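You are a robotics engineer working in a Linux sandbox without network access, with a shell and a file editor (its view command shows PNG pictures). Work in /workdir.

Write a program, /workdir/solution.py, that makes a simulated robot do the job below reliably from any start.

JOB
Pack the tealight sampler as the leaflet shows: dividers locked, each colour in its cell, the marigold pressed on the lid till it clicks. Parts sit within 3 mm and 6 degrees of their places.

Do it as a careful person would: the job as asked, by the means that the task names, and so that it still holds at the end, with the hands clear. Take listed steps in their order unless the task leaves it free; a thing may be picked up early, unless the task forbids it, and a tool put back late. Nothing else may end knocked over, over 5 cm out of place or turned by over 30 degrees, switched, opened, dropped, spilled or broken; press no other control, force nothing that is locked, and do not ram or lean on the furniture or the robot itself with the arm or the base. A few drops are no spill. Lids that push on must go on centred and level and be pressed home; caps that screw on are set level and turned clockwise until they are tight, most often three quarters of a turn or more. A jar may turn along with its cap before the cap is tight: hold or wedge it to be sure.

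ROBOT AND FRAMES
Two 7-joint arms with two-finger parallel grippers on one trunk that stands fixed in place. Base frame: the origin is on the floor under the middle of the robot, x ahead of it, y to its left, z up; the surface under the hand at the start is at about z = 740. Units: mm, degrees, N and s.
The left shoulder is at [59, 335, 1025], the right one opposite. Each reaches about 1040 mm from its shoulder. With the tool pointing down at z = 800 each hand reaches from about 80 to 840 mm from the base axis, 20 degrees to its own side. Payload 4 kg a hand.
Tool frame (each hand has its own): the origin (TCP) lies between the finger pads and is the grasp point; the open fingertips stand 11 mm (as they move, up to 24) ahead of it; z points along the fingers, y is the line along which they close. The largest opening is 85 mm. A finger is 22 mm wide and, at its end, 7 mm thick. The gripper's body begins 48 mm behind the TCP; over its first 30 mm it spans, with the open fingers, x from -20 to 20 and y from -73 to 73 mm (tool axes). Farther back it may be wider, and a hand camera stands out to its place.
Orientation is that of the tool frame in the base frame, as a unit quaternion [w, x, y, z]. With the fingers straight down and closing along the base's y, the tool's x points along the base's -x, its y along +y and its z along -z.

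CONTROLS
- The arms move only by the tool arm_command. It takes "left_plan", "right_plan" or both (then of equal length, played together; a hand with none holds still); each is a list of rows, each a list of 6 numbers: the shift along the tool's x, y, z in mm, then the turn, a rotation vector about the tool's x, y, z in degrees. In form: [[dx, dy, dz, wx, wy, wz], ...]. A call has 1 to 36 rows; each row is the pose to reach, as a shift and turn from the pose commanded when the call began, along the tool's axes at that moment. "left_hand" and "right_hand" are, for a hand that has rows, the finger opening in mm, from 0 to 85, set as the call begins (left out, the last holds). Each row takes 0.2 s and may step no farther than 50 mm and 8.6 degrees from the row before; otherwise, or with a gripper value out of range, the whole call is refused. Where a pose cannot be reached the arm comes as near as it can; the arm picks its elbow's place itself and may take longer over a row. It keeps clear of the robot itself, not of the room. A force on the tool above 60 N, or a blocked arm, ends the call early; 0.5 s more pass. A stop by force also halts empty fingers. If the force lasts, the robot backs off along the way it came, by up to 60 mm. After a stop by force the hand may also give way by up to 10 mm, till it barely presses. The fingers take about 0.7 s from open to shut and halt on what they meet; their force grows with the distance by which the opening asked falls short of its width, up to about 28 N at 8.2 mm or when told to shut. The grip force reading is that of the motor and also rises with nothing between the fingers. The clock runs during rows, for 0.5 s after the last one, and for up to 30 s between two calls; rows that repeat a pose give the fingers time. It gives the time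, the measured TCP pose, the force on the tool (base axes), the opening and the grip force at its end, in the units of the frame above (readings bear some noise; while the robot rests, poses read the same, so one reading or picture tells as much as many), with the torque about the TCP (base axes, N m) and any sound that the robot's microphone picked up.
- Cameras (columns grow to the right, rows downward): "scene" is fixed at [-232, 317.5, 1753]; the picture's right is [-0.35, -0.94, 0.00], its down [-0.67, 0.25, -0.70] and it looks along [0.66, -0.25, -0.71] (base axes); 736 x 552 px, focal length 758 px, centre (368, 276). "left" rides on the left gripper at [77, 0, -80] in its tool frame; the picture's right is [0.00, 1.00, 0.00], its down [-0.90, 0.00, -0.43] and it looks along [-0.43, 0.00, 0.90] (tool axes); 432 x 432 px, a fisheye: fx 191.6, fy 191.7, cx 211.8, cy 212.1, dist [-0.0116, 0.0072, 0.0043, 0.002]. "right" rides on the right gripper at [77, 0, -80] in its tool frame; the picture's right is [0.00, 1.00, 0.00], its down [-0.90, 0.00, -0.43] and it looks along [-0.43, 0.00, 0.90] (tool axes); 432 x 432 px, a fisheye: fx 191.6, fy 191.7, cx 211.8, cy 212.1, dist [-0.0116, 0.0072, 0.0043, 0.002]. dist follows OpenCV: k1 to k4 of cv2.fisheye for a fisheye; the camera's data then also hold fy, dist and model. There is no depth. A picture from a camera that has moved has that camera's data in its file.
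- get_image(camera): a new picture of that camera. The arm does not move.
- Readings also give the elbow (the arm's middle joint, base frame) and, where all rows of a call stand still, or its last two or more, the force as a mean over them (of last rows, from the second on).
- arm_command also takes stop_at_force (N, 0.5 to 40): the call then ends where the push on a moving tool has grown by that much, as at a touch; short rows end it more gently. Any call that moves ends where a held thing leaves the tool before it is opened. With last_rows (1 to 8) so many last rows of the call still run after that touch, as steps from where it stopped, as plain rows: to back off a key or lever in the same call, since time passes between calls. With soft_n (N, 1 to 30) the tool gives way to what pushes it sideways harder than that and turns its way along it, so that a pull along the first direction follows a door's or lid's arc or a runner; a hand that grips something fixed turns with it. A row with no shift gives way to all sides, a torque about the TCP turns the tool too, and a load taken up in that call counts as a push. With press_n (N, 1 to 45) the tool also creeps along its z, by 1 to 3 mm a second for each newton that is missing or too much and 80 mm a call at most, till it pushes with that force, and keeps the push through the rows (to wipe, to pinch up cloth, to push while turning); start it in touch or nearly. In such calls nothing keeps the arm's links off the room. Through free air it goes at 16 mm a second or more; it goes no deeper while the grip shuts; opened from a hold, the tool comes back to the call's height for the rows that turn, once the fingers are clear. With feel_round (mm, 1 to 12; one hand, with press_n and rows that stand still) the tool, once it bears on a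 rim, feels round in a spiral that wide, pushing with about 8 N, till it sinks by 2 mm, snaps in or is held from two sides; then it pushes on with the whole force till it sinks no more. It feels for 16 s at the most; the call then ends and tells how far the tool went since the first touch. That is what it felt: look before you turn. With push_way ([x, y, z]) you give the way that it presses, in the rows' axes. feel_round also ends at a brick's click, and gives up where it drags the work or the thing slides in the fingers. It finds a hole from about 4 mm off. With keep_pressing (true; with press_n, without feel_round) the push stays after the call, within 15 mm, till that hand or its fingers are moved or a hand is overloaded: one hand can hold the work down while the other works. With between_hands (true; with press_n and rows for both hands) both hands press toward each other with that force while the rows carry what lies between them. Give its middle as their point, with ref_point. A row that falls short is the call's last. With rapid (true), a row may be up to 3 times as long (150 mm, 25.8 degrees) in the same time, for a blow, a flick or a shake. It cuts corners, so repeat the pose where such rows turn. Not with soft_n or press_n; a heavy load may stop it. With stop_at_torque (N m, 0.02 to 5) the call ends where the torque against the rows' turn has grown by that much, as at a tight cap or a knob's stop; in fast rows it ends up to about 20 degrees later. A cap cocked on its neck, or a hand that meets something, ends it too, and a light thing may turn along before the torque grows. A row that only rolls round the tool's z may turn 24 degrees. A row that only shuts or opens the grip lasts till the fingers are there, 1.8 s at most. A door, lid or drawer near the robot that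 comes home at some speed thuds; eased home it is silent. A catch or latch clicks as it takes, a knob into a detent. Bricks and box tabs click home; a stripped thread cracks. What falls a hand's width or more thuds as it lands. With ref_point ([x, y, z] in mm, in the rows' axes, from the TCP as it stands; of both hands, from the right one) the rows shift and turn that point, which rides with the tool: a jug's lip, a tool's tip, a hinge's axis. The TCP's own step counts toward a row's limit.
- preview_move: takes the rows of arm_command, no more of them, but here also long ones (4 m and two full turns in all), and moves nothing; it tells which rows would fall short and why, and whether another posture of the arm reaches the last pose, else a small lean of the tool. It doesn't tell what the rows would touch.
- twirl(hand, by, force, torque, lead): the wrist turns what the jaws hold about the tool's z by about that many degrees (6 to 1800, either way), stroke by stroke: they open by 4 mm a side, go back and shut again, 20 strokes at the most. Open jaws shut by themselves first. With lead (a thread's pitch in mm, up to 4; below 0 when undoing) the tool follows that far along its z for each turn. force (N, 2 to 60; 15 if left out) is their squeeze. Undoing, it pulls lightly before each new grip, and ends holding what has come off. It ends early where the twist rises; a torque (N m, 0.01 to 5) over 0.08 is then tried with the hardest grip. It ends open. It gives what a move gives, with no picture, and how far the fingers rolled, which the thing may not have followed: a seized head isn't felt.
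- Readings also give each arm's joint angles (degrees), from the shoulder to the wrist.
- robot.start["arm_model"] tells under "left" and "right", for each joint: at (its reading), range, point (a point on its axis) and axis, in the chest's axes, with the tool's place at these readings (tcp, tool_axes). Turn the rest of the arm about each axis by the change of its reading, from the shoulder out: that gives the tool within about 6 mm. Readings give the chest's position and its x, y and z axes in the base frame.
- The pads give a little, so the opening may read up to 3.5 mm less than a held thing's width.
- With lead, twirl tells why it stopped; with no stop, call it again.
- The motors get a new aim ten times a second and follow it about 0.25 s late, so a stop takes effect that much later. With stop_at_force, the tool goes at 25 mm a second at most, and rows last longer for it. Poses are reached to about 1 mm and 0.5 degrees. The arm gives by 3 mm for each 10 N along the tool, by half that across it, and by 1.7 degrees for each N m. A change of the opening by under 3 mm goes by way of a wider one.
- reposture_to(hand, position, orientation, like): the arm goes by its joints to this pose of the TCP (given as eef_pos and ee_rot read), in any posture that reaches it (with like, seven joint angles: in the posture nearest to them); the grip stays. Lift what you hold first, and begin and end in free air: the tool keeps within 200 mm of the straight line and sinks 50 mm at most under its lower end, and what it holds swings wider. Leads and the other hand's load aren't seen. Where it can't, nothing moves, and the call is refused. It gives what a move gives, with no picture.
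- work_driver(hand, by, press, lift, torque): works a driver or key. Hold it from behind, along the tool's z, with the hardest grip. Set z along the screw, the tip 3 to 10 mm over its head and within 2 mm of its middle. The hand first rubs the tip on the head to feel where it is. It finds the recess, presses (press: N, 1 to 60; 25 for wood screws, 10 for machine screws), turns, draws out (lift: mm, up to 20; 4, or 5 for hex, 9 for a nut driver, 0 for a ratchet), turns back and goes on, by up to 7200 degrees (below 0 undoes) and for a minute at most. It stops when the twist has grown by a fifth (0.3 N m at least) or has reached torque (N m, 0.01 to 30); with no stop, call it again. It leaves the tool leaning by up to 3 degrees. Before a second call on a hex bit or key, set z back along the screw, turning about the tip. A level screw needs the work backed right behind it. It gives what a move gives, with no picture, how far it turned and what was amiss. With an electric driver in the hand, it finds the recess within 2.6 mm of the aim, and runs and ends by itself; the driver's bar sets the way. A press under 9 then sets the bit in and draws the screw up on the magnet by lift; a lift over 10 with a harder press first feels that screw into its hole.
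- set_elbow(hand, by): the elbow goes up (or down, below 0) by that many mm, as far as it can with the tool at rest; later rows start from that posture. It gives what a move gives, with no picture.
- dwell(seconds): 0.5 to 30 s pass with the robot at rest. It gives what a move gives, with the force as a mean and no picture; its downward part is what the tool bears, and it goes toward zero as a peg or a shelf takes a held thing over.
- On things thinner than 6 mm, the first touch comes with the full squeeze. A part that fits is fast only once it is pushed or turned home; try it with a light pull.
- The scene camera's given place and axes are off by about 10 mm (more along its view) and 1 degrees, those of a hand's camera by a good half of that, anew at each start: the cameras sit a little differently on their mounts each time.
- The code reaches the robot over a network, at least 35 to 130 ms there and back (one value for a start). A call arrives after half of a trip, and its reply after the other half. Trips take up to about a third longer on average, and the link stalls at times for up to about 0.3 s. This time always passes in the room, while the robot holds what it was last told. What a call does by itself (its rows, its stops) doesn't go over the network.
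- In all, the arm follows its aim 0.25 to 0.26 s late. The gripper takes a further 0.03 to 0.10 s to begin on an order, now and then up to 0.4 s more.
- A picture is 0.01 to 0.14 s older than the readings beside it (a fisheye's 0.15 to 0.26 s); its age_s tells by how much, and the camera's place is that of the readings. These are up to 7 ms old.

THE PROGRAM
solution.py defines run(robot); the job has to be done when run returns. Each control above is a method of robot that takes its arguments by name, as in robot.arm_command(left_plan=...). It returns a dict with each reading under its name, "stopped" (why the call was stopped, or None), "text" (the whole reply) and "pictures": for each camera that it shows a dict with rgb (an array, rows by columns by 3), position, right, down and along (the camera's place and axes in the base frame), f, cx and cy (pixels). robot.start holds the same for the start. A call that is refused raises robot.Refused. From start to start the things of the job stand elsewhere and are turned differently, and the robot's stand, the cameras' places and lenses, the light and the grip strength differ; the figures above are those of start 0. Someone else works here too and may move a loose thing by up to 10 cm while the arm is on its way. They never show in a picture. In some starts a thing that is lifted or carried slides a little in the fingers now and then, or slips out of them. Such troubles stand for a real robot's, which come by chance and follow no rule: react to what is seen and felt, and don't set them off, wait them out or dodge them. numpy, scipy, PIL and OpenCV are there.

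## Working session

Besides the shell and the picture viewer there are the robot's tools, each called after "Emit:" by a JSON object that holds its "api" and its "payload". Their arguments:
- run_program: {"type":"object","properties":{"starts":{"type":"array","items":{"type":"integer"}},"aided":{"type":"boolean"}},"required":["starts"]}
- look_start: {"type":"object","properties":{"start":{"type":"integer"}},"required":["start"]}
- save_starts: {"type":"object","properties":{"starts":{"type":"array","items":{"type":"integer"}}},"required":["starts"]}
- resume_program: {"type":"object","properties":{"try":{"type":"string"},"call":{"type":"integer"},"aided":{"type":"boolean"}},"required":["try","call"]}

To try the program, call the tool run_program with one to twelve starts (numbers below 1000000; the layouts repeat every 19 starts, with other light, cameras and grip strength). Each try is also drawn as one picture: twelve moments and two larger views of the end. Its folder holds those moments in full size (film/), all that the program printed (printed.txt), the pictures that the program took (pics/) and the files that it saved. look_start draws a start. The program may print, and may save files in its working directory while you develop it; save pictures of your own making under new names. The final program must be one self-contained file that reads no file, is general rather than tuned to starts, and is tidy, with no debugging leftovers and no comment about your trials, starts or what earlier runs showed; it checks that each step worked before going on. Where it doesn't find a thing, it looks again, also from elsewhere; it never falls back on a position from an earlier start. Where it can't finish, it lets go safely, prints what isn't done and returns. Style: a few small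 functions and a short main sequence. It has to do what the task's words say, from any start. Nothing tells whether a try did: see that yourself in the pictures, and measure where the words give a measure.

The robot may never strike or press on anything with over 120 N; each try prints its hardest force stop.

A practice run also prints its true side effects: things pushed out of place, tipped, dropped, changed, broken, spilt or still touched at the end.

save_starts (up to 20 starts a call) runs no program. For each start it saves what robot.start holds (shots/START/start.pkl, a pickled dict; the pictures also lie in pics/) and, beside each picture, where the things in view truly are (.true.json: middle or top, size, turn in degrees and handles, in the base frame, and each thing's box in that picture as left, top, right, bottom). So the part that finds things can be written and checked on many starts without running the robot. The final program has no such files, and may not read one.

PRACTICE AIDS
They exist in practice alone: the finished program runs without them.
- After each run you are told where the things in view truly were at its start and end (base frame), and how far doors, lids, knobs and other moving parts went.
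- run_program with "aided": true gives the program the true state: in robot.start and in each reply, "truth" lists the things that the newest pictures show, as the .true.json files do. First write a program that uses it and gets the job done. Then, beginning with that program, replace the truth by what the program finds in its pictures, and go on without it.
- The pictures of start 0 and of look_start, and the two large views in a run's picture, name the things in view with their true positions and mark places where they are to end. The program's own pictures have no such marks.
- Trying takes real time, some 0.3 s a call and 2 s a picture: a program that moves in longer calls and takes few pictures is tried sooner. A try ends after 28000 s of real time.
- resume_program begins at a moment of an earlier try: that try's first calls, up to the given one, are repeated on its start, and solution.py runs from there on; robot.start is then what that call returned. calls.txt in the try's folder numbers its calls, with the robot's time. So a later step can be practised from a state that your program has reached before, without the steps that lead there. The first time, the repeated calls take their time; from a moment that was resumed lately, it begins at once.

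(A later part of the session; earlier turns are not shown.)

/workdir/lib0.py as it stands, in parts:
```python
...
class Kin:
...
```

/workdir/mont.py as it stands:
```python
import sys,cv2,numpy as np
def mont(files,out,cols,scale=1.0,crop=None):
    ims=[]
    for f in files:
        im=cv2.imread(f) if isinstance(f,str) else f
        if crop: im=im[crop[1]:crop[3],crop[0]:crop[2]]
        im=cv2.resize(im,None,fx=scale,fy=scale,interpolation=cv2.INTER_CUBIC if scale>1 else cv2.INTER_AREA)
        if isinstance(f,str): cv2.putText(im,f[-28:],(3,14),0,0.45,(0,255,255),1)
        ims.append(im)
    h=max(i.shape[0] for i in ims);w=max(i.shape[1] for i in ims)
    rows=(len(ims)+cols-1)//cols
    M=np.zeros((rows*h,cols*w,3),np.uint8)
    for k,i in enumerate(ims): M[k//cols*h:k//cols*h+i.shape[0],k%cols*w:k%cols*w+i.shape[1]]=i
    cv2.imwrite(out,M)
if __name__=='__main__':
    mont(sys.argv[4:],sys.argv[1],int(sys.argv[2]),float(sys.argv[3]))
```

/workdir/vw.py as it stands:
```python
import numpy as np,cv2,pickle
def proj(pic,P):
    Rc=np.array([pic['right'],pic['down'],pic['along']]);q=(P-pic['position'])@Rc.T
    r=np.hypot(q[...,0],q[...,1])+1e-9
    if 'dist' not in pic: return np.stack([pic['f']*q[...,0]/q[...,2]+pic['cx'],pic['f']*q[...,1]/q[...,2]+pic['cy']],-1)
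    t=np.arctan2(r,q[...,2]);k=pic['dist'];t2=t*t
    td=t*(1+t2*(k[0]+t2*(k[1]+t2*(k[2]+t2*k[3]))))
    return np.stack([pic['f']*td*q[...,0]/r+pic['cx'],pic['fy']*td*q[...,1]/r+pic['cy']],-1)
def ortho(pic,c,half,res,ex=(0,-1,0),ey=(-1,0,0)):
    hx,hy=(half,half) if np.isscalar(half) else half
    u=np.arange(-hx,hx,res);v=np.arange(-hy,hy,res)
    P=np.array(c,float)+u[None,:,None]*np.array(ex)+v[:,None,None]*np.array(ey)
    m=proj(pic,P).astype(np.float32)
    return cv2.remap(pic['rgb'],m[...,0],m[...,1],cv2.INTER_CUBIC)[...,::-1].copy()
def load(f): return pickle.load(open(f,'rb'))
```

View /workdir/v/a.png

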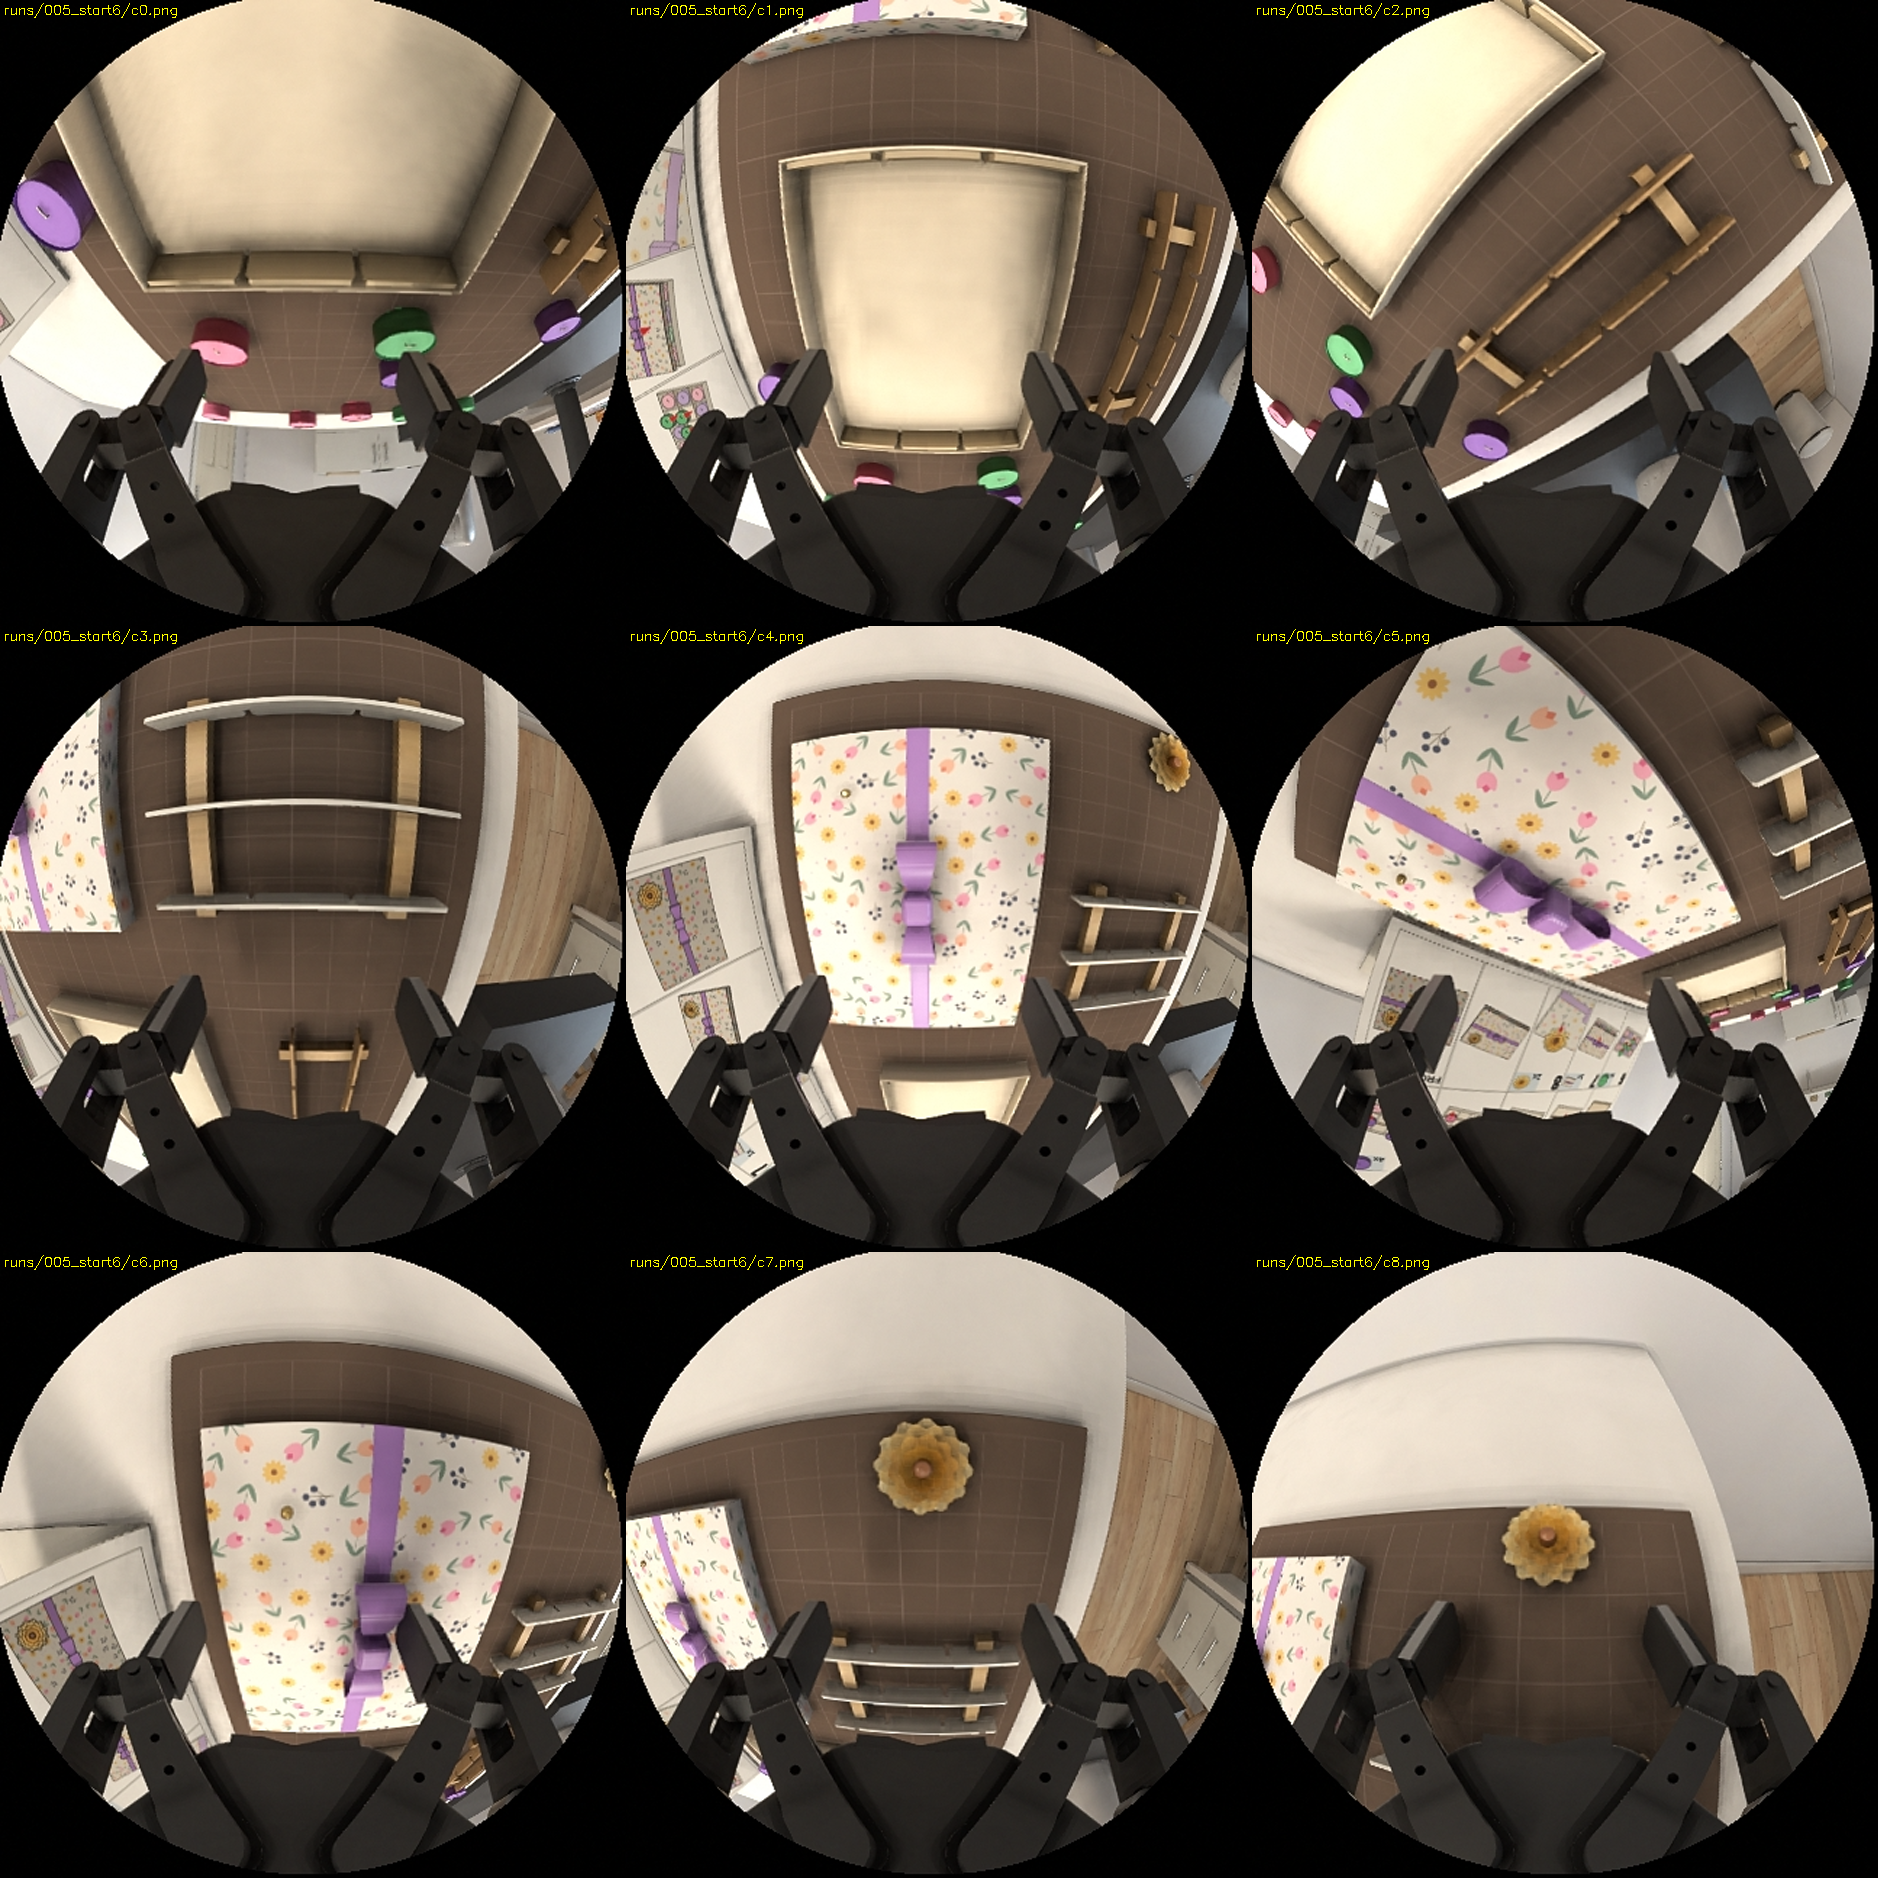

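```bash
cd /workdir; python3 - <<'E'
from vw import *
from mont import mont
def crop(f,c,h=45):
    im=cv2.imread(f)[c[1]-h:c[1]+h,c[0]-h:c[0]+h];return cv2.resize(im,(450,450),interpolation=cv2.INTER_CUBIC)
d='runs/005_start6/'
mont([crop(d+'c0.png',(150,185)),crop(d+'c1.png',(150,110)),crop(d+'c5.png',(115,175),30),crop(d+'c5.png',(200,197),55),
crop(d+'c6.png',(198,180),25),crop(d+'c7.png',(205,148)),crop(d+'c8.png',(205,200)),crop(d+'c4.png',(374,95),30),crop(d+'c3.png',(150,65),55),crop(d+'c2.png',(270,140)),crop(d+'c2.png',(190,240)),crop(d+'c0.png',(45,145))],'v/a.png',4)
E
```

```text
(no output)
```

View /workdir/v/a.png

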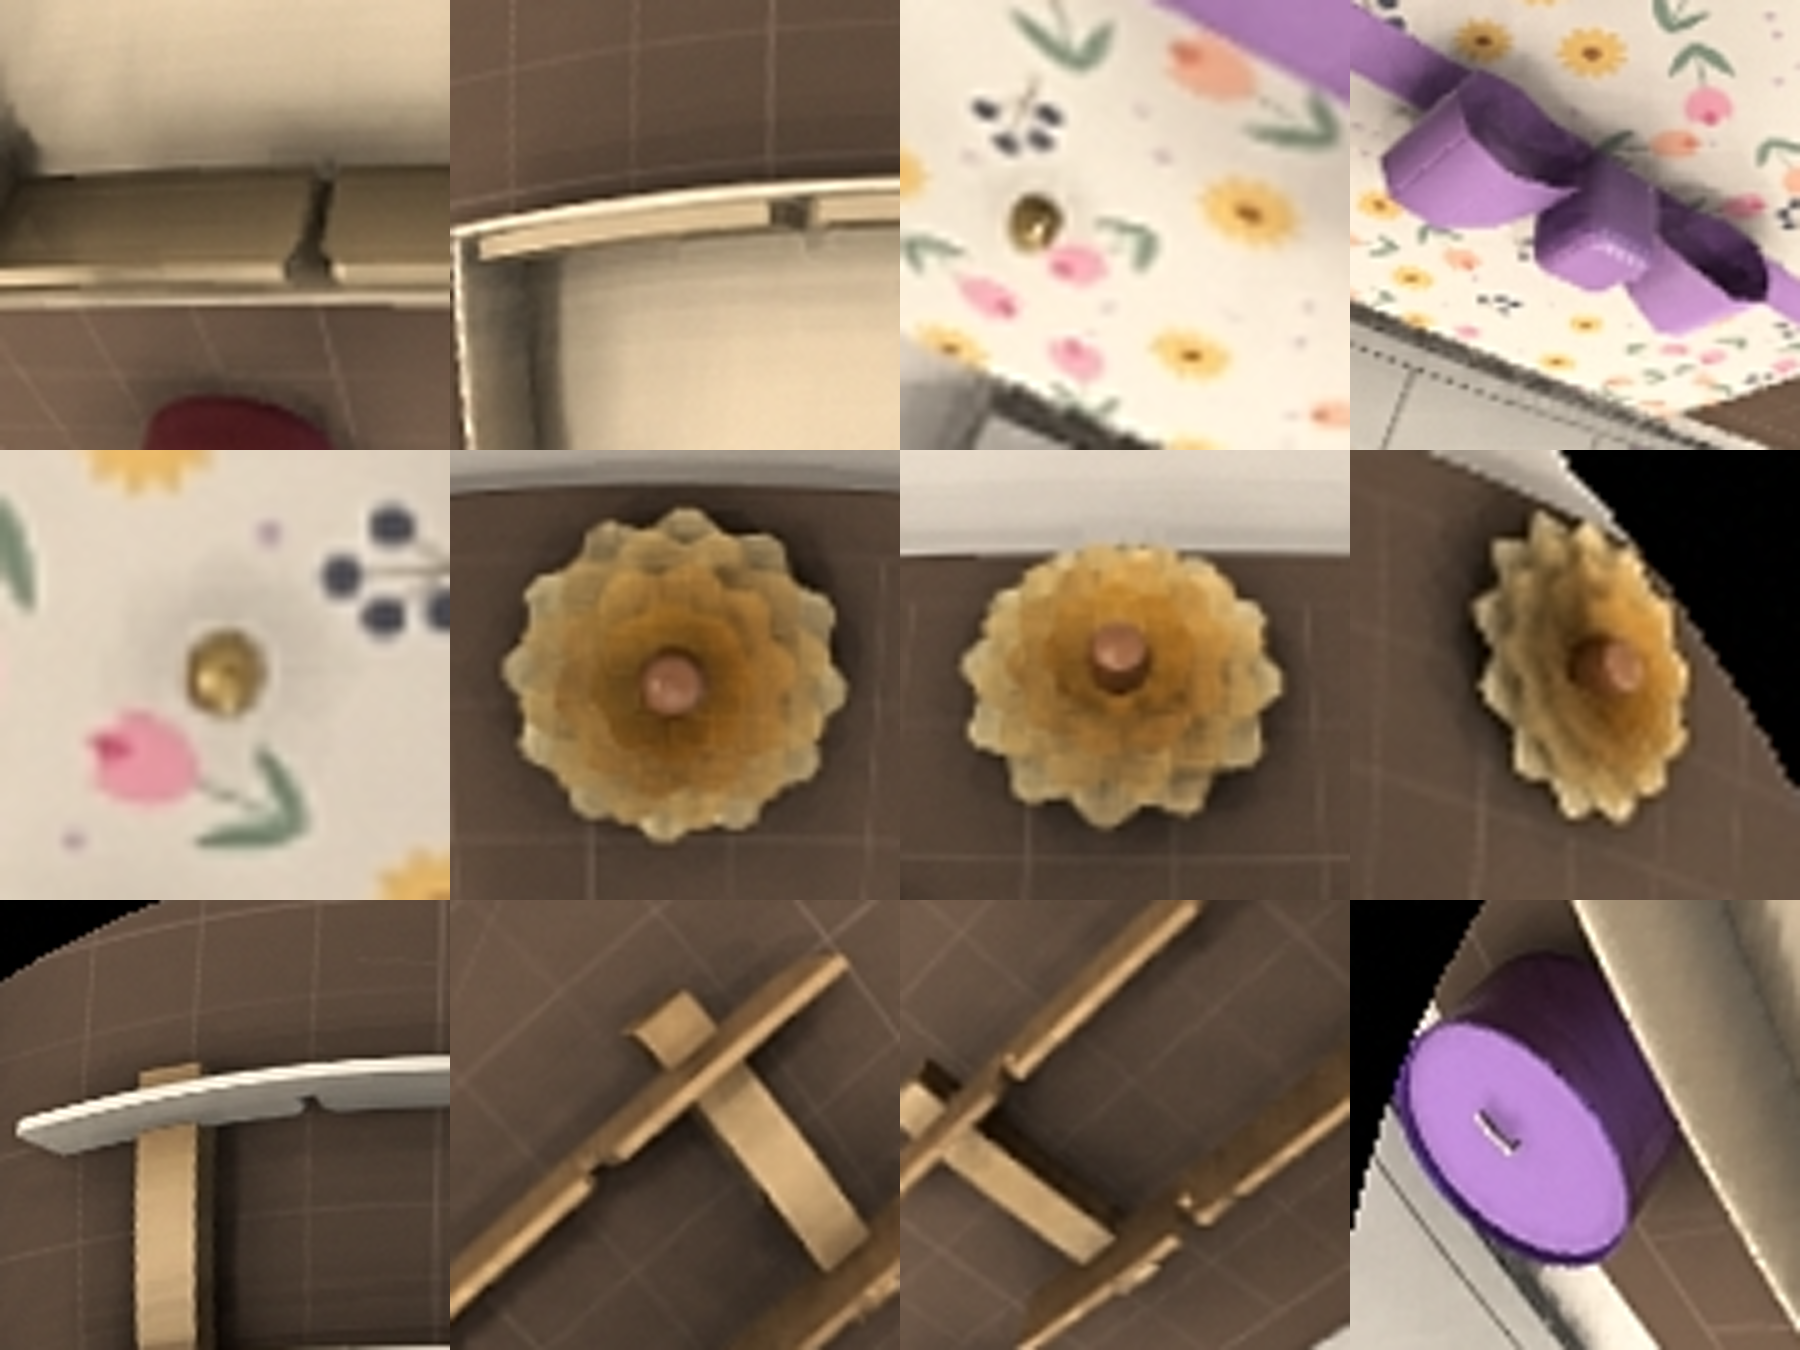

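```bash
cd /workdir; cat > core0.py <<'E'
import numpy as np, cv2, pickle, time
from scipy.spatial.transform import Rotation as Rot
np.set_printoptions(precision=2,suppress=True,linewidth=200)
UP=np.array([0,0,1.])
SHOULDER=np.array([60,-330,1025.]);UPPER,FORE,HAND=421.,314.5,309.5
def rot(axis,deg): return Rot.from_rotvec(np.radians(deg)*np.asarray(axis,float)).as_matrix()
def rz(a): return rot(UP,a)
def ry(a): return rot([0,1,0],a)
def rx(a): return rot([1,0,0],a)
def rotvec(R): return np.degrees(Rot.from_matrix(R).as_rotvec())
def down(yaw,lean=0):
    """camera side towards yaw; fingers lean towards camera side by lean"""
    return rz(yaw)@ry(-lean)@np.diag([1.,-1,-1])
def ik(p,R):
    w=p-HAND*R[:,2]-SHOULDER;d=np.linalg.norm(w)
    q1=np.degrees(np.arctan2(w[1],w[0]))
    dd=np.clip(d,UPPER-FORE+1,UPPER+FORE-1e-3)
    q4=np.degrees(np.arccos((dd*dd-UPPER**2-FORE**2)/(2*UPPER*FORE)))
    q2=np.degrees(np.arccos(w[2]/d)-np.arccos((dd*dd+UPPER**2-FORE**2)/(2*UPPER*dd)))
    q567=Rot.from_matrix((rz(q1)@ry(q2+q4)).T@R@rz(180)).as_euler('ZYZ',degrees=True)
    return np.array([q1,q2,0,q4,*q567]),d
E
python3 - <<'E'
exec(open('core0.py').read())
from lib0 import Kin
import lib0
S=pickle.load(open('shots/6/start.pkl','rb'));K=Kin(S,'right')
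for p,y,l in [([450,-400,800],0,0),([450,-400,800],60,0),([650,-100,800],60,20),([650,-100,800],-50,20)]:
    p=np.array(p,float);R=down(y,l);print(K.ik(p,R)[1],ik(p,R))
E
```

```text
[-10.4   33.23   0.   114.98  -0.    31.78  10.39] (array([-10.18,  33.26,   0.  , 115.02,   0.  ,  31.72, -10.18]), np.float64(405.1422589659094))
[-10.41  33.23   0.   115.    -0.    31.77  70.39] (array([-10.18,  33.26,   0.  , 115.02,   0.  ,  31.72, -70.18]), np.float64(405.1422589659094))
[ 14.28  49.3    0.    82.22 -24.18  36.69  63.72] (array([ 14.44,  49.32,   0.  ,  82.24,  24.16,  36.63, -63.57]), np.float64(558.4937276387757))
[ 30.64  55.24   0.    68.31  24.16  55.55 -94.31] (array([ 30.8 ,  55.23,   0.  ,  68.42, -24.18,  55.51,  94.48]), np.float64(611.1880264592799))
```

```bash
cd /workdir; cat >> core0.py <<'E'
def fk(q):
    A=rz(q[0])@ry(q[1]);B=A@ry(q[3]);R=B@rz(q[4])@ry(q[5])@rz(q[6]-180)
    return SHOULDER+UPPER*A[:,2]+FORE*B[:,2]+HAND*R[:,2],R
class Arm:
    def __init__(s,robot): s.robot=robot;s.note(robot.start)
    def note(s,r):
        s.r=r;s.p=np.array(r['right_eef_pos']);s.R=Rot.from_quat(r['right_ee_rot'],scalar_first=True).as_matrix()
        s.gap=r['right_finger_gap'];s.F=np.array(r['right_force']);s.T=np.array(r['right_ft_torque']);return r
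    def play(s,poses,grip=None,**kw):
        rows=[[*map(float,s.R.T@(p-s.p)),*map(float,rotvec(s.R.T@R))] for p,R in poses]
        if grip is not None: kw['right_hand']=float(grip)
        return s.note(s.robot.arm_command(right_plan=rows,**kw))
    def go(s,p,R=None,step=40,hold=0,**kw):
        p=np.array(p,float);R=s.R if R is None else R
        w=rotvec(s.R.T@R);n=int(max(1,np.ceil(np.linalg.norm(p-s.p)/step),np.ceil(np.linalg.norm(w)/8)))
        P=[(s.p+(p-s.p)*t,s.R@rot(w,t)) for t in np.arange(1,n+1)/n]
        return s.play(P+[P[-1]]*hold,**kw)
    def reposture(s,p,R):
        q=ik(np.array(p,float),R)[0]*[1,1,1,1,-1,1,-1]
        return s.note(s.robot.reposture_to(hand='right',position=list(map(float,p)),orientation=Rot.from_matrix(R).as_quat(scalar_first=True).tolist(),like=q.tolist()))
    def dwell(s,t): return s.note(s.robot.dwell(seconds=t))
    def err(s,p,R): return np.r_[s.p-p,rotvec(s.R@R.T)]
    def snap(s,tag):
        r=s.robot.get_image(camera='right');pic=r['pictures']['right']
        pickle.dump((pic,(s.p,s.R),r.get('truth')),open(f'{tag}.pkl','wb'));return pic
def view(target,yaw,lean,dist,off=0):
    R=down(yaw,lean);a=np.radians(25.5-off)
    return np.array(target,float)-R@(np.array([77,0,-80.])+dist*np.array([-np.sin(a),0,np.cos(a)])),R
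E
cat core0.py > solution.py; cat >> solution.py <<'E'
def run(robot):
    a=Arm(robot);T=robot.start['truth'];c=np.array(T[0]['centre']);c[2]=769;ty=T[0]['yaw']
    az=np.degrees(np.arctan2(c[1]+330,c[0]-60))
    a.reposture([c[0]-80,c[1],1000],down(az))
    for i,(dy,lean,dist) in enumerate([(0,0,260),(0,20,170),(-90,0,170),(-90,20,150),(0,0,160),(90,0,170),(90,20,150),(120,0,220)]):
        p,R=view(c,az+dy,lean,dist,25.5-lean if lean else 20)
        t=time.time();a.go(p,R);e0=a.err(p,R);a.dwell(0.5);e1=a.err(p,R);a.dwell(0.5);e2=a.err(p,R);a.go(p,R,hold=2);e3=a.err(p,R);a.dwell(.5);e4=a.err(p,R)
        print(i,p,a.r['right_joint angles'],ik(p,R),'\n ',e0,'\n ',e1,'\n ',e2,'\n ',e3,'\n ',e4)
        a.snap(f'cal{i}')
    p=c+[0,0,40];R=down(az+30)
    a.go(p+[0,0,40],R)
    for g in (0,20,38,60,85):
        a.go(p,R,grip=g,hold=3)
        r=a.go(p-[0,0,60],R,step=2,stop_at_force=4)
        print(g,a.gap,a.p,a.F,r['stopped'],r['clock']);a.dwell(.5);print('   ',a.p,a.F)
        a.go(p,R)
    print(r['text'])
E
```

```text
(no output)
```

Emit:
{"api": "run_program", "payload": {"starts": [6,14,4], "aided": true}}

```text
start 6: the program ran to its end; ended at 102 s after 70 calls; force stops 0; side effects: none; picture: runs/006_start6/film.png
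truly, at the start (base frame, mm): sampler tray middle [454.0, -400.0, 758.0], turned -90.0 degrees; long divider middle [284.0, -400.0, 760.0], turned -90.0 degrees; long divider middle [324.0, -400.0, 760.0], turned -90.0 degrees; short divider middle [319.0, -573.0, 760.0], turned 0.0 degrees; short divider middle [319.0, -615.0, 760.0], turned 0.0 degrees; short divider middle [319.0, -657.0, 760.0], turned 0.0 degrees; rose tealight middle [569.0, -36.0, 756.0], turned -18.0 degrees; lavender tealight middle [375.0, -192.0, 756.0], turned -164.0 degrees; mint tealight middle [565.0, -147.0, 756.0], turned -180.0 degrees; rose tealight middle [506.0, -237.0, 756.0], turned -86.0 degrees; lavender tealight middle [263.0, -263.0, 756.0], turned -164.0 degrees; mint tealight middle [393.0, -250.0, 756.0], turned -177.0 degrees; mint tealight middle [232.0, -41.0, 756.0], turned 62.0 degrees; lavender tealight middle [557.0, -350.0, 756.0], turned -84.0 degrees; rose tealight middle [455.0, -16.0, 756.0], turned -19.0 degrees; mint tealight middle [318.0, -36.0, 756.0], turned -3.0 degrees
truly, at the end (base frame, mm): sampler tray middle [454.0, -400.0, 758.0], turned -90.0 degrees; long divider middle [284.0, -400.0, 760.0], turned -90.0 degrees; long divider middle [324.0, -400.0, 760.0], turned -90.0 degrees; short divider middle [319.0, -573.0, 760.0], turned 0.0 degrees; short divider middle [319.0, -615.0, 760.0], turned 0.0 degrees; short divider middle [319.0, -657.0, 760.0], turned 0.0 degrees; rose tealight middle [569.0, -36.0, 756.0], turned -18.0 degrees; lavender tealight middle [375.0, -192.0, 756.0], turned -164.0 degrees; mint tealight middle [565.0, -147.0, 756.0], turned -180.0 degrees; rose tealight middle [506.0, -237.0, 756.0], turned -86.0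 degrees; lavender tealight middle [263.0, -263.0, 756.0], turned -164.0 degrees; mint tealight middle [393.0, -250.0, 756.0], turned -177.0 degrees; mint tealight middle [232.0, -41.0, 756.0], turned 62.0 degrees; lavender tealight middle [557.0, -350.0, 756.0], turned -84.0 degrees; rose tealight middle [455.0, -16.0, 756.0], turned -19.0 degrees; mint tealight middle [318.0, -36.0, 756.0], turned -3.0 degrees
ay([ -16.53,   25.18,    0.  ,  101.65,    0.  ,   53.17, -126.45]), np.float64(471.89909234887983)) 
  [0.74 0.77 0.71 0.2  0.28 0.02] 
  [ 0.34  0.97  0.01  0.36  0.31 -0.14] 
  [ 0.44  0.97  0.11  0.36  0.31 -0.14] 
  [-0.46 -0.33 -0.59 -0.07 -0.09 -0.14] 
  [-0.46 -0.33 -0.79  0.    0.   -0.14]
0 0.0 [ 454.8 -399.4  774.6] [ 0.  -0.3  0.4] stopped in row 19 (right hand): the force on the tool changed by as much as was asked; the commanded pose now lies on the row's line, as far along as the tool got 67.6
    [ 454.7 -399.4  774.7] [0.2 0.1 1.3]
20 19.7 [ 454.1 -400.1  775.1] [ 0.3  0.2 -0.2] stopped in row 19 (right hand): the force on the tool changed by as much as was asked; the commanded pose now lies on the row's line, as far along as the tool got 75.1
    [ 454.1 -400.1  775.1] [ 0.6 -0.8  0.1]
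38 37.9 [ 454.8 -400.1  773.6] [0.6 0.  0.7] stopped in row 20 (right hand): the force on the tool changed by as much as was asked; the commanded pose now lies on the row's line, as far along as the tool got 82.9
    [ 454.8 -400.1  773.6] [-0.6  0.3 -1.1]
60 60.1 [ 453.3 -400.3  769.7] [-1.1  0.   1.6] stopped in row 21 (right hand): the force on the tool changed by as much as was asked; the commanded pose now lies on the row's line, as far along as the tool got 90.9
    [ 453.4 -400.3  769.8] [-0.2  0.8  0.6]
85 85.1 [ 453.9 -399.4  761.9] [ 0.6 -0.1  1.6] stopped in row 26 (right hand): the force on the tool changed by as much as was asked; the commanded pose now lies on the row's line, as far along as the tool got 100.0
    [ 453.8 -399.4  761.9] [0.9 0.2 1. ]
clock: 100.0
left_eef_pos: [375.8, -17.5, 1023.8]
left_ee_rot: [0.0, 0.0, 1.0, 0.0]
left_force: [0.0, 0.5, 0.1]
left_ft_torque: [0.01, -0.03, 0.01]
left_finger_gap: 85.1
left_grip_force: 0.0
left_joint angles: [43.1, 23.4, -6.8, 81.1, 2.8, 75.6, 129.9]
left_elbow: [183.0, 220.0, 1408.0]
right_eef_pos: [453.9, -399.4, 761.9]
right_ee_rot: [0.0, 0.985, 0.171, 0.002]
right_force: [0.6, -0.1, 1.6]
right_ft_torque: [-0.05, -0.02, -0.04]
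right_finger_gap: 85.1
right_grip_force: 0.3
right_joint angles: [-12.0, 38.6, -2.4, 115.6, 3.2, 25.7, 26.9]
right_elbow: [315.4, -391.7, 1355.7]
right joints allow a turn about the tool's z of: [270.0, -210.0]
chest position: [-0.1, 0.2, 1024.8]
chest axes: [[1.0, 0.0, 0.0], [0.0, 1.0, 0.0], [0.0, 0.0, 1.0]]
stopped in row 26 (right hand): the force on the tool changed by as much as was asked; the commanded pose now lies on the row's line, as far along as the tool got

start 14: the program ran to its end; ended at 107 s after 70 calls; force stops 0; side effects: none; picture: runs/006_start14/film.png
truly, at the start (base frame, mm): sampler tray middle [466.0, -478.0, 758.0], turned 66.0 degrees; long divider middle [284.0, -450.0, 760.0], turned -90.0 degrees; long divider middle [324.0, -450.0, 760.0], turned -90.0 degrees; short divider middle [319.0, -623.0, 760.0], turned 0.0 degrees; short divider middle [319.0, -665.0, 760.0], turned 0.0 degrees; short divider middle [319.0, -707.0, 760.0], turned 0.0 degrees; rose tealight middle [530.0, -220.0, 756.0], turned -79.0 degrees; lavender tealight middle [591.0, -120.0, 753.0], turned 11.0 degrees; mint tealight middle [590.0, -192.0, 753.0], turned -81.0 degrees; rose tealight middle [529.0, -165.0, 756.0], turned 178.0 degrees; lavender tealight middle [354.0, -191.0, 756.0], turned 142.0 degrees; mint tealight middle [430.0, -238.0, 756.0], turned -75.0 degrees; mint tealight middle [287.0, -83.0, 756.0], turned -177.0 degrees; lavender tealight middle [224.0, -533.0, 755.0], turned -18.0 degrees; rose tealight middle [230.0, -294.0, 756.0], turned -128.0 degrees; mint tealight middle [462.0, -94.0, 756.0], turned -43.0 degrees
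truly, at the end (base frame, mm): sampler tray middle [466.0, -478.0, 758.0], turned 66.0 degrees; long divider middle [284.0, -450.0, 760.0], turned -90.0 degrees; long divider middle [324.0, -450.0, 760.0], turned -90.0 degrees; short divider middle [319.0, -623.0, 760.0], turned 0.0 degrees; short divider middle [319.0, -665.0, 760.0], turned 0.0 degrees; short divider middle [319.0, -707.0, 760.0], turned 0.0 degrees; rose tealight middle [530.0, -220.0, 756.0], turned -79.0 degrees; lavender tealight middle [591.0, -120.0, 753.0], turned 11.0 degrees; mint tealight middle [590.0, -192.0, 753.0], turned -81.0 degrees; rose tealight middle [529.0, -165.0, 756.0], turned 178.0 degrees; lavender tealight middle [354.0, -191.0, 756.0], turned 142.0 degrees; mint tealight middle [430.0, -238.0, 756.0], turned -75.0 degrees; mint tealight middle [287.0, -83.0, 756.0], turned -177.0 degrees; lavender tealight middle [224.0, -533.0, 755.0], turned -18.0 degrees; rose tealight middle [230.0, -294.0, 756.0], turned -128.0 degrees; mint tealight middle [462.0, -94.0, 756.0], turned -43.0 degrees
array([ -26.04,   28.74,    0.  ,   95.43,    0.  ,   55.83, -126.01]), np.float64(501.07883781834937)) 
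  [ 0.32 -0.33  0.11 -0.22 -0.26  0.17] 
  [ 0.22 -0.43  0.11 -0.22 -0.26  0.01] 
  [ 0.22 -0.43  0.11 -0.22 -0.26  0.01] 
  [-0.38  0.67  0.31  0.03  0.57  0.01] 
  [-0.28  0.57  0.31  0.03  0.57  0.01]
0 0.1 [ 466.1 -478.7  774.7] [ 0.1 -0.3  0.3] stopped in row 20 (right hand): the force on the tool changed by as much as was asked; the commanded pose now lies on the row's line, as far along as the tool got 71.3
    [ 466.1 -478.7  774.7] [0.3 0.2 0.1]
20 20.0 [ 466.5 -477.8  775.4] [0.4 0.1 0.1] stopped in row 19 (right hand): the force on the tool changed by as much as was asked; the commanded pose now lies on the row's line, as far along as the tool got 79.1
    [ 465.6 -478.6  775.3] [-0.5 -0.3 -0.4]
38 38.1 [ 466.4 -477.9  773.6] [0.6 0.1 2.1] stopped in row 21 (right hand): the force on the tool changed by as much as was asked; the commanded pose now lies on the row's line, as far along as the tool got 87.2
    [ 466.4 -477.9  773.6] [0.3 0.3 0.6]
60 60.1 [ 464.9 -478.   769.6] [0.5 0.  1.2] stopped in row 23 (right hand): the force on the tool changed by as much as was asked; the commanded pose now lies on the row's line, as far along as the tool got 95.8
    [ 465.  -478.   769.7] [-0.5  0.8  0.4]
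85 84.9 [ 466.8 -479.1  761.9] [0.7 0.4 2.1] stopped in row 25 (right hand): the force on the tool changed by as much as was asked; the commanded pose now lies on the row's line, as far along as the tool got 104.9
    [ 466.8 -479.1  761.9] [ 0.2  0.2 -1. ]
clock: 104.9
left_eef_pos: [455.0, -65.8, 1067.2]
left_ee_rot: [0.0, 0.0, 1.0, 0.0]
left_force: [-0.2, 0.0, -0.1]
left_ft_torque: [-0.03, -0.03, 0.0]
left_finger_gap: 85.2
left_grip_force: 0.0
left_joint angles: [48.9, 35.5, 9.0, 52.9, -5.2, 91.9, 138.2]
left_elbow: [223.5, 147.1, 1367.0]
right_eef_pos: [466.8, -479.1, 761.9]
right_ee_rot: [0.0, 0.996, 0.088, -0.001]
right_force: [0.7, 0.4, 2.1]
right_ft_torque: [0.01, 0.0, -0.01]
right_finger_gap: 84.9
right_grip_force: 0.1
right_joint angles: [-22.1, 41.0, -2.7, 108.8, 3.6, 30.3, 27.0]
right_elbow: [313.6, -439.4, 1344.0]
right joints allow a turn about the tool's z of: [260.0, -200.0]
chest position: [-0.1, -0.1, 1024.9]
chest axes: [[1.0, 0.0, 0.0], [0.0, 1.0, 0.0], [0.0, 0.0, 1.0]]
stopped in row 25 (right hand): the force on the tool changed by as much as was asked; the commanded pose now lies on the row's line, as far along as the tool got

start 4: the program ran to its end; ended at 109 s after 70 calls; force stops 0; side effects: none; picture: runs/006_start4/film.png
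truly, at the start (base frame, mm): sampler tray middle [550.0, -429.0, 758.0], turned -94.0 degrees; long divider middle [384.0, -400.0, 760.0], turned -90.0 degrees; long divider middle [424.0, -400.0, 760.0], turned -90.0 degrees; short divider middle [419.0, -573.0, 760.0], turned 0.0 degrees; short divider middle [419.0, -615.0, 760.0], turned 0.0 degrees; short divider middle [419.0, -657.0, 760.0], turned 0.0 degrees; rose tealight middle [603.0, -236.0, 756.0], turned -56.0 degrees; lavender tealight middle [686.0, -108.0, 754.0], turned 30.0 degrees; mint tealight middle [447.0, -13.0, 756.0], turned 115.0 degrees; rose tealight middle [325.0, -133.0, 755.0], turned -179.0 degrees; lavender tealight middle [506.0, -93.0, 756.0], turned 105.0 degrees; mint tealight middle [324.0, -202.0, 755.0], turned 46.0 degrees; mint tealight middle [621.0, -154.0, 756.0], turned -161.0 degrees; lavender tealight middle [515.0, 1.0, 754.0], turned -67.0 degrees; rose tealight middle [349.0, -16.0, 756.0], turned 114.0 degrees; mint tealight middle [323.0, -347.0, 755.0], turned 4.0 degrees
truly, at the end (base frame, mm): sampler tray middle [550.0, -429.0, 758.0], turned -94.0 degrees; long divider middle [384.0, -400.0, 760.0], turned -90.0 degrees; long divider middle [424.0, -400.0, 760.0], turned -90.0 degrees; short divider middle [419.0, -573.0, 760.0], turned 0.0 degrees; short divider middle [419.0, -615.0, 760.0], turned 0.0 degrees; short divider middle [419.0, -657.0, 760.0], turned 0.0 degrees; rose tealight middle [603.0, -236.0, 756.0], turned -56.0 degrees; lavender tealight middle [687.0, -108.0, 754.0], turned 30.0 degrees; mint tealight middle [447.0, -13.0, 756.0], turned 115.0 degrees; rose tealight middle [324.0, -133.0, 755.0], turned -179.0 degrees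; lavender tealight middle [506.0, -93.0, 756.0], turned 105.0 degrees; mint tealight middle [324.0, -202.0, 755.0], turned 46.0 degrees; mint tealight middle [621.0, -154.0, 756.0], turned -161.0 degrees; lavender tealight middle [515.0, 1.0, 754.0], turned -67.0 degrees; rose tealight middle [349.0, -16.0, 756.0], turned 114.0 degrees; mint tealight middle [323.0, -347.0, 755.0], turned 4.0 degrees
 0.  ,   80.9 ,    0.  ,   62.47, -125.24]), np.float64(563.9415815727705)) 
  [ 1.09 -0.4  -0.49 -0.19  0.13 -0.03] 
  [ 1.09 -0.7  -0.19 -0.19  0.13 -0.03] 
  [ 1.09 -0.8  -0.19 -0.19  0.13 -0.03] 
  [-0.61  0.   -0.59 -0.19  0.13 -0.03] 
  [-0.61  0.   -0.79 -0.19  0.13 -0.03]
0 0.0 [ 549.2 -428.9  774.9] [-0.5 -0.5  0.1] stopped in row 20 (right hand): the force on the tool changed by as much as was asked; the commanded pose now lies on the row's line, as far along as the tool got 72.5
    [ 549.5 -428.9  775. ] [-1.3  0.3  0.2]
20 20.0 [ 551.9 -429.2  775.1] [-0.2  0.8  0.6] stopped in row 20 (right hand): the force on the tool changed by as much as was asked; the commanded pose now lies on the row's line, as far along as the tool got 80.8
    [ 551.9 -429.2  775.1] [-0.1  0.1  0. ]
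38 38.0 [ 549.3 -428.1  773.7] [ 0.7  0.5 -0.9] stopped in row 20 (right hand): the force on the tool changed by as much as was asked; the commanded pose now lies on the row's line, as far along as the tool got 89.0
    [ 549.4 -428.1  773.7] [-1.4  0.1  0.5]
60 60.3 [ 550.7 -428.7  769.9] [ 0.  -0.4  1.2] stopped in row 21 (right hand): the force on the tool changed by as much as was asked; the commanded pose now lies on the row's line, as far along as the tool got 97.2
    [ 550.8 -428.7  769.9] [-0.5  0.8  0.8]
85 85.1 [ 548.2 -431.   762. ] [-0.7  0.3  1.1] stopped in row 27 (right hand): the force on the tool changed by as much as was asked; the commanded pose now lies on the row's line, as far along as the tool got 106.8
    [ 548.3 -431.1  762. ] [-0.3  0.4  1. ]
clock: 106.8
left_eef_pos: [453.4, -77.1, 1086.1]
left_ee_rot: [0.0, -0.001, 1.0, 0.0]
left_force: [-0.3, -0.7, -0.3]
left_ft_torque: [-0.04, -0.01, 0.03]
left_finger_gap: 85.1
left_grip_force: 0.0
left_joint angles: [49.5, 37.0, 9.0, 46.7, -5.5, 96.6, 137.0]
left_elbow: [229.6, 141.0, 1361.2]
right_eef_pos: [548.2, -431.0, 762.0]
right_ee_rot: [-0.001, 0.987, 0.161, -0.002]
right_force: [-0.7, 0.3, 1.1]
right_ft_torque: [-0.03, -0.03, -0.01]
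right_finger_gap: 85.1
right_grip_force: 0.0
right_joint angles: [-15.3, 46.4, -5.7, 95.0, 6.6, 39.2, 24.8]
right_elbow: [354.2, -414.7, 1314.1]
right joints allow a turn about the tool's z of: [250.0, -190.0]
chest position: [-0.0, 0.0, 1024.8]
chest axes: [[1.0, 0.0, 0.0], [0.0, 1.0, 0.0], [0.0, 0.0, 1.0]]
stopped in row 27 (right hand): the force on the tool changed by as much as was asked; the commanded pose now lies on the row's line, as far along as the tool got
```

```bash
cd /workdir; ls runs; cat runs/*6_start6/printed.txt
```

```text
002_start6
003_start6
004_start6
005_start6
006_start14
006_start4
006_start6
0 [ 402.72 -390.89  947.8 ] [-10.7, 12.4, -0.5, 112.1, 0.0, 55.6, 0.1] (array([-10.07,  12.28,   0.  , 112.43,  -0.  ,  55.29,  -0.  ]), np.float64(418.4868450805939)) 
  [-0.72 -0.01 -0.9   0.03  0.34 -0.02] 
  [-0.72 -0.11 -0.9   0.12  0.1  -0.02] 
  [-0.72 -0.11 -0.9   0.12  0.1  -0.02] 
  [ 0.58 -0.01 -0.    0.12  0.1  -0.02] 
  [ 0.58 -0.01 -0.    0.12  0.1  -0.02]
1 [ 409.7  -392.13  837.49] [-10.7, 19.2, -0.3, 140.6, 2.2, -0.3, -1.5] (array([-10.07,  19.19,   0.  , 140.15,  -0.  ,   0.66,   0.  ]), np.float64(269.88200462420843)) 
  [ 0.4   0.03  0.61 -0.28  0.25 -0.12] 
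  [ 0.2  -0.07 -0.19 -0.28  0.25 -0.12] 
  [ 0.2  -0.07 -0.09 -0.28  0.25 -0.12] 
  [ 0.1  -0.17 -0.09 -0.19 -0.44  0.38] 
  [ 0.1  -0.17 -0.09 -0.19 -0.44  0.38]
2 [ 464.62 -340.23  858.22] [24.8, 30.3, 37.4, 111.7, -25.6, 45.9, -73.2] (array([ -1.45,  27.17,   0.  , 110.32,   0.  ,  42.51,  98.63]), np.float64(429.1730285697509)) 
  [ 0.18 -0.97  1.08  0.03  0.32 -0.15] 
  [ 0.48 -0.97  1.18  0.19  0.31 -0.07] 
  [ 0.48 -0.97  1.18  0.19  0.31 -0.07] 
  [ 0.08  0.43 -0.92  0.12 -0.5   0.1 ] 
  [ 0.08  0.43 -0.92  0.12 -0.5   0.1 ]
3 [ 461.87 -355.7   817.49] [41.1, 43.2, 46.8, 109.9, -15.2, 43.2, -90.7] (array([ 10.58,  35.94,   0.  , 109.02, -26.63,  45.56, 131.21]), np.float64(435.7001056322233)) 
  [-0.07 -0.6   1.11 -0.03  0.08 -0.24] 
  [-0.27 -0.2   0.41 -0.1   0.17 -0.25] 
  [-0.27 -0.2   0.41 -0.1   0.17 -0.25] 
  [-0.27 -0.2   0.41 -0.1   0.17 -0.25] 
  [-0.27 -0.2   0.41 -0.1   0.17 -0.25]
4 [ 393.29 -389.21  848.26] [-4.9, 21.8, 7.0, 123.4, -4.6, 34.6, 5.0] (array([-10.07,  22.03,   0.  , 122.93,  -0.  ,  35.04,  -0.  ]), np.float64(363.609606144632)) 
  [ 0.11 -0.09 -0.36  0.34 -0.03  0.56] 
  [-0.09  0.01 -0.66  0.35  0.08  0.43] 
  [-0.09  0.01 -0.56  0.35  0.08  0.43] 
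  [-0.09  0.01 -0.56 -0.03 -0.34 -0.02] 
  [-0.09  0.01 -0.56 -0.03 -0.34 -0.02]
5 [ 443.38 -459.77  858.22] [-31.2, 28.6, -17.2, 109.8, 12.1, 43.5, 87.2] (array([-18.7 ,  27.17,   0.  , 110.32,   0.  ,  42.51, -98.63]), np.float64(429.1730285697509)) 
  [ 0.32 -0.43  0.38 -0.06  0.25 -0.15] 
  [ 0.32 -0.33  0.78 -0.15  0.18 -0.23] 
  [ 0.32 -0.33  0.68 -0.06  0.25 -0.31] 
  [-0.38  0.47 -0.42 -0.06  0.25  0.26] 
  [-0.28  0.47 -0.32 -0.06  0.25  0.26]
6 [ 446.13 -444.3   817.49] [-50.0, 39.6, -28.0, 108.5, -2.6, 41.1, 108.9] (array([ -30.73,   35.94,    0.  ,  109.02,   26.63,   45.56, -131.21]), np.float64(435.7001056322233)) 
  [ 0.97 -0.6   0.51 -0.24 -0.21  0.15] 
  [ 0.77 -0.5   0.61 -0.15 -0.13  0.16] 
  [ 0.77 -0.5   0.71 -0.15 -0.28  0.05] 
  [-0.53 -0.8  -0.39 -0.15 -0.13  0.16] 
  [-0.53 -0.8  -0.29 -0.15 -0.28  0.05]
7 [ 473.06 -452.57  907.99] [-35.8, 28.1, -27.4, 101.0, 15.4, 54.6, 112.0] (array([ -16.53,   25.18,    0.  ,  101.65,    0.  ,   53.17, -126.45]), np.float64(471.89909234887983)) 
  [0.74 0.77 0.71 0.2  0.28 0.02] 
  [ 0.34  0.97  0.01  0.36  0.31 -0.14] 
  [ 0.44  0.97  0.11  0.36  0.31 -0.14] 
  [-0.46 -0.33 -0.59 -0.07 -0.09 -0.14] 
  [-0.46 -0.33 -0.79  0.    0.   -0.14]
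0 0.0 [ 454.8 -399.4  774.6] [ 0.  -0.3  0.4] stopped in row 19 (right hand): the force on the tool changed by as much as was asked; the commanded pose now lies on the row's line, as far along as the tool got 67.6
    [ 454.7 -399.4  774.7] [0.2 0.1 1.3]
20 19.7 [ 454.1 -400.1  775.1] [ 0.3  0.2 -0.2] stopped in row 19 (right hand): the force on the tool changed by as much as was asked; the commanded pose now lies on the row's line, as far along as the tool got 75.1
    [ 454.1 -400.1  775.1] [ 0.6 -0.8  0.1]
38 37.9 [ 454.8 -400.1  773.6] [0.6 0.  0.7] stopped in row 20 (right hand): the force on the tool changed by as much as was asked; the commanded pose now lies on the row's line, as far along as the tool got 82.9
    [ 454.8 -400.1  773.6] [-0.6  0.3 -1.1]
60 60.1 [ 453.3 -400.3  769.7] [-1.1  0.   1.6] stopped in row 21 (right hand): the force on the tool changed by as much as was asked; the commanded pose now lies on the row's line, as far along as the tool got 90.9
    [ 453.4 -400.3  769.8] [-0.2  0.8  0.6]
85 85.1 [ 453.9 -399.4  761.9] [ 0.6 -0.1  1.6] stopped in row 26 (right hand): the force on the tool changed by as much as was asked; the commanded pose now lies on the row's line, as far along as the tool got 100.0
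    [ 453.8 -399.4  761.9] [0.9 0.2 1. ]
clock: 100.0
left_eef_pos: [375.8, -17.5, 1023.8]
left_ee_rot: [0.0, 0.0, 1.0, 0.0]
left_force: [0.0, 0.5, 0.1]
left_ft_torque: [0.01, -0.03, 0.01]
left_finger_gap: 85.1
left_grip_force: 0.0
left_joint angles: [43.1, 23.4, -6.8, 81.1, 2.8, 75.6, 129.9]
left_elbow: [183.0, 220.0, 1408.0]
right_eef_pos: [453.9, -399.4, 761.9]
right_ee_rot: [0.0, 0.985, 0.171, 0.002]
right_force: [0.6, -0.1, 1.6]
right_ft_torque: [-0.05, -0.02, -0.04]
right_finger_gap: 85.1
right_grip_force: 0.3
right_joint angles: [-12.0, 38.6, -2.4, 115.6, 3.2, 25.7, 26.9]
right_elbow: [315.4, -391.7, 1355.7]
right joints allow a turn about the tool's z of: [270.0, -210.0]
chest position: [-0.1, 0.2, 1024.8]
chest axes: [[1.0, 0.0, 0.0], [0.0, 1.0, 0.0], [0.0, 0.0, 1.0]]
stopped in row 26 (right hand): the force on the tool changed by as much as was asked; the commanded pose now lies on the row's line, as far along as the tool got
```

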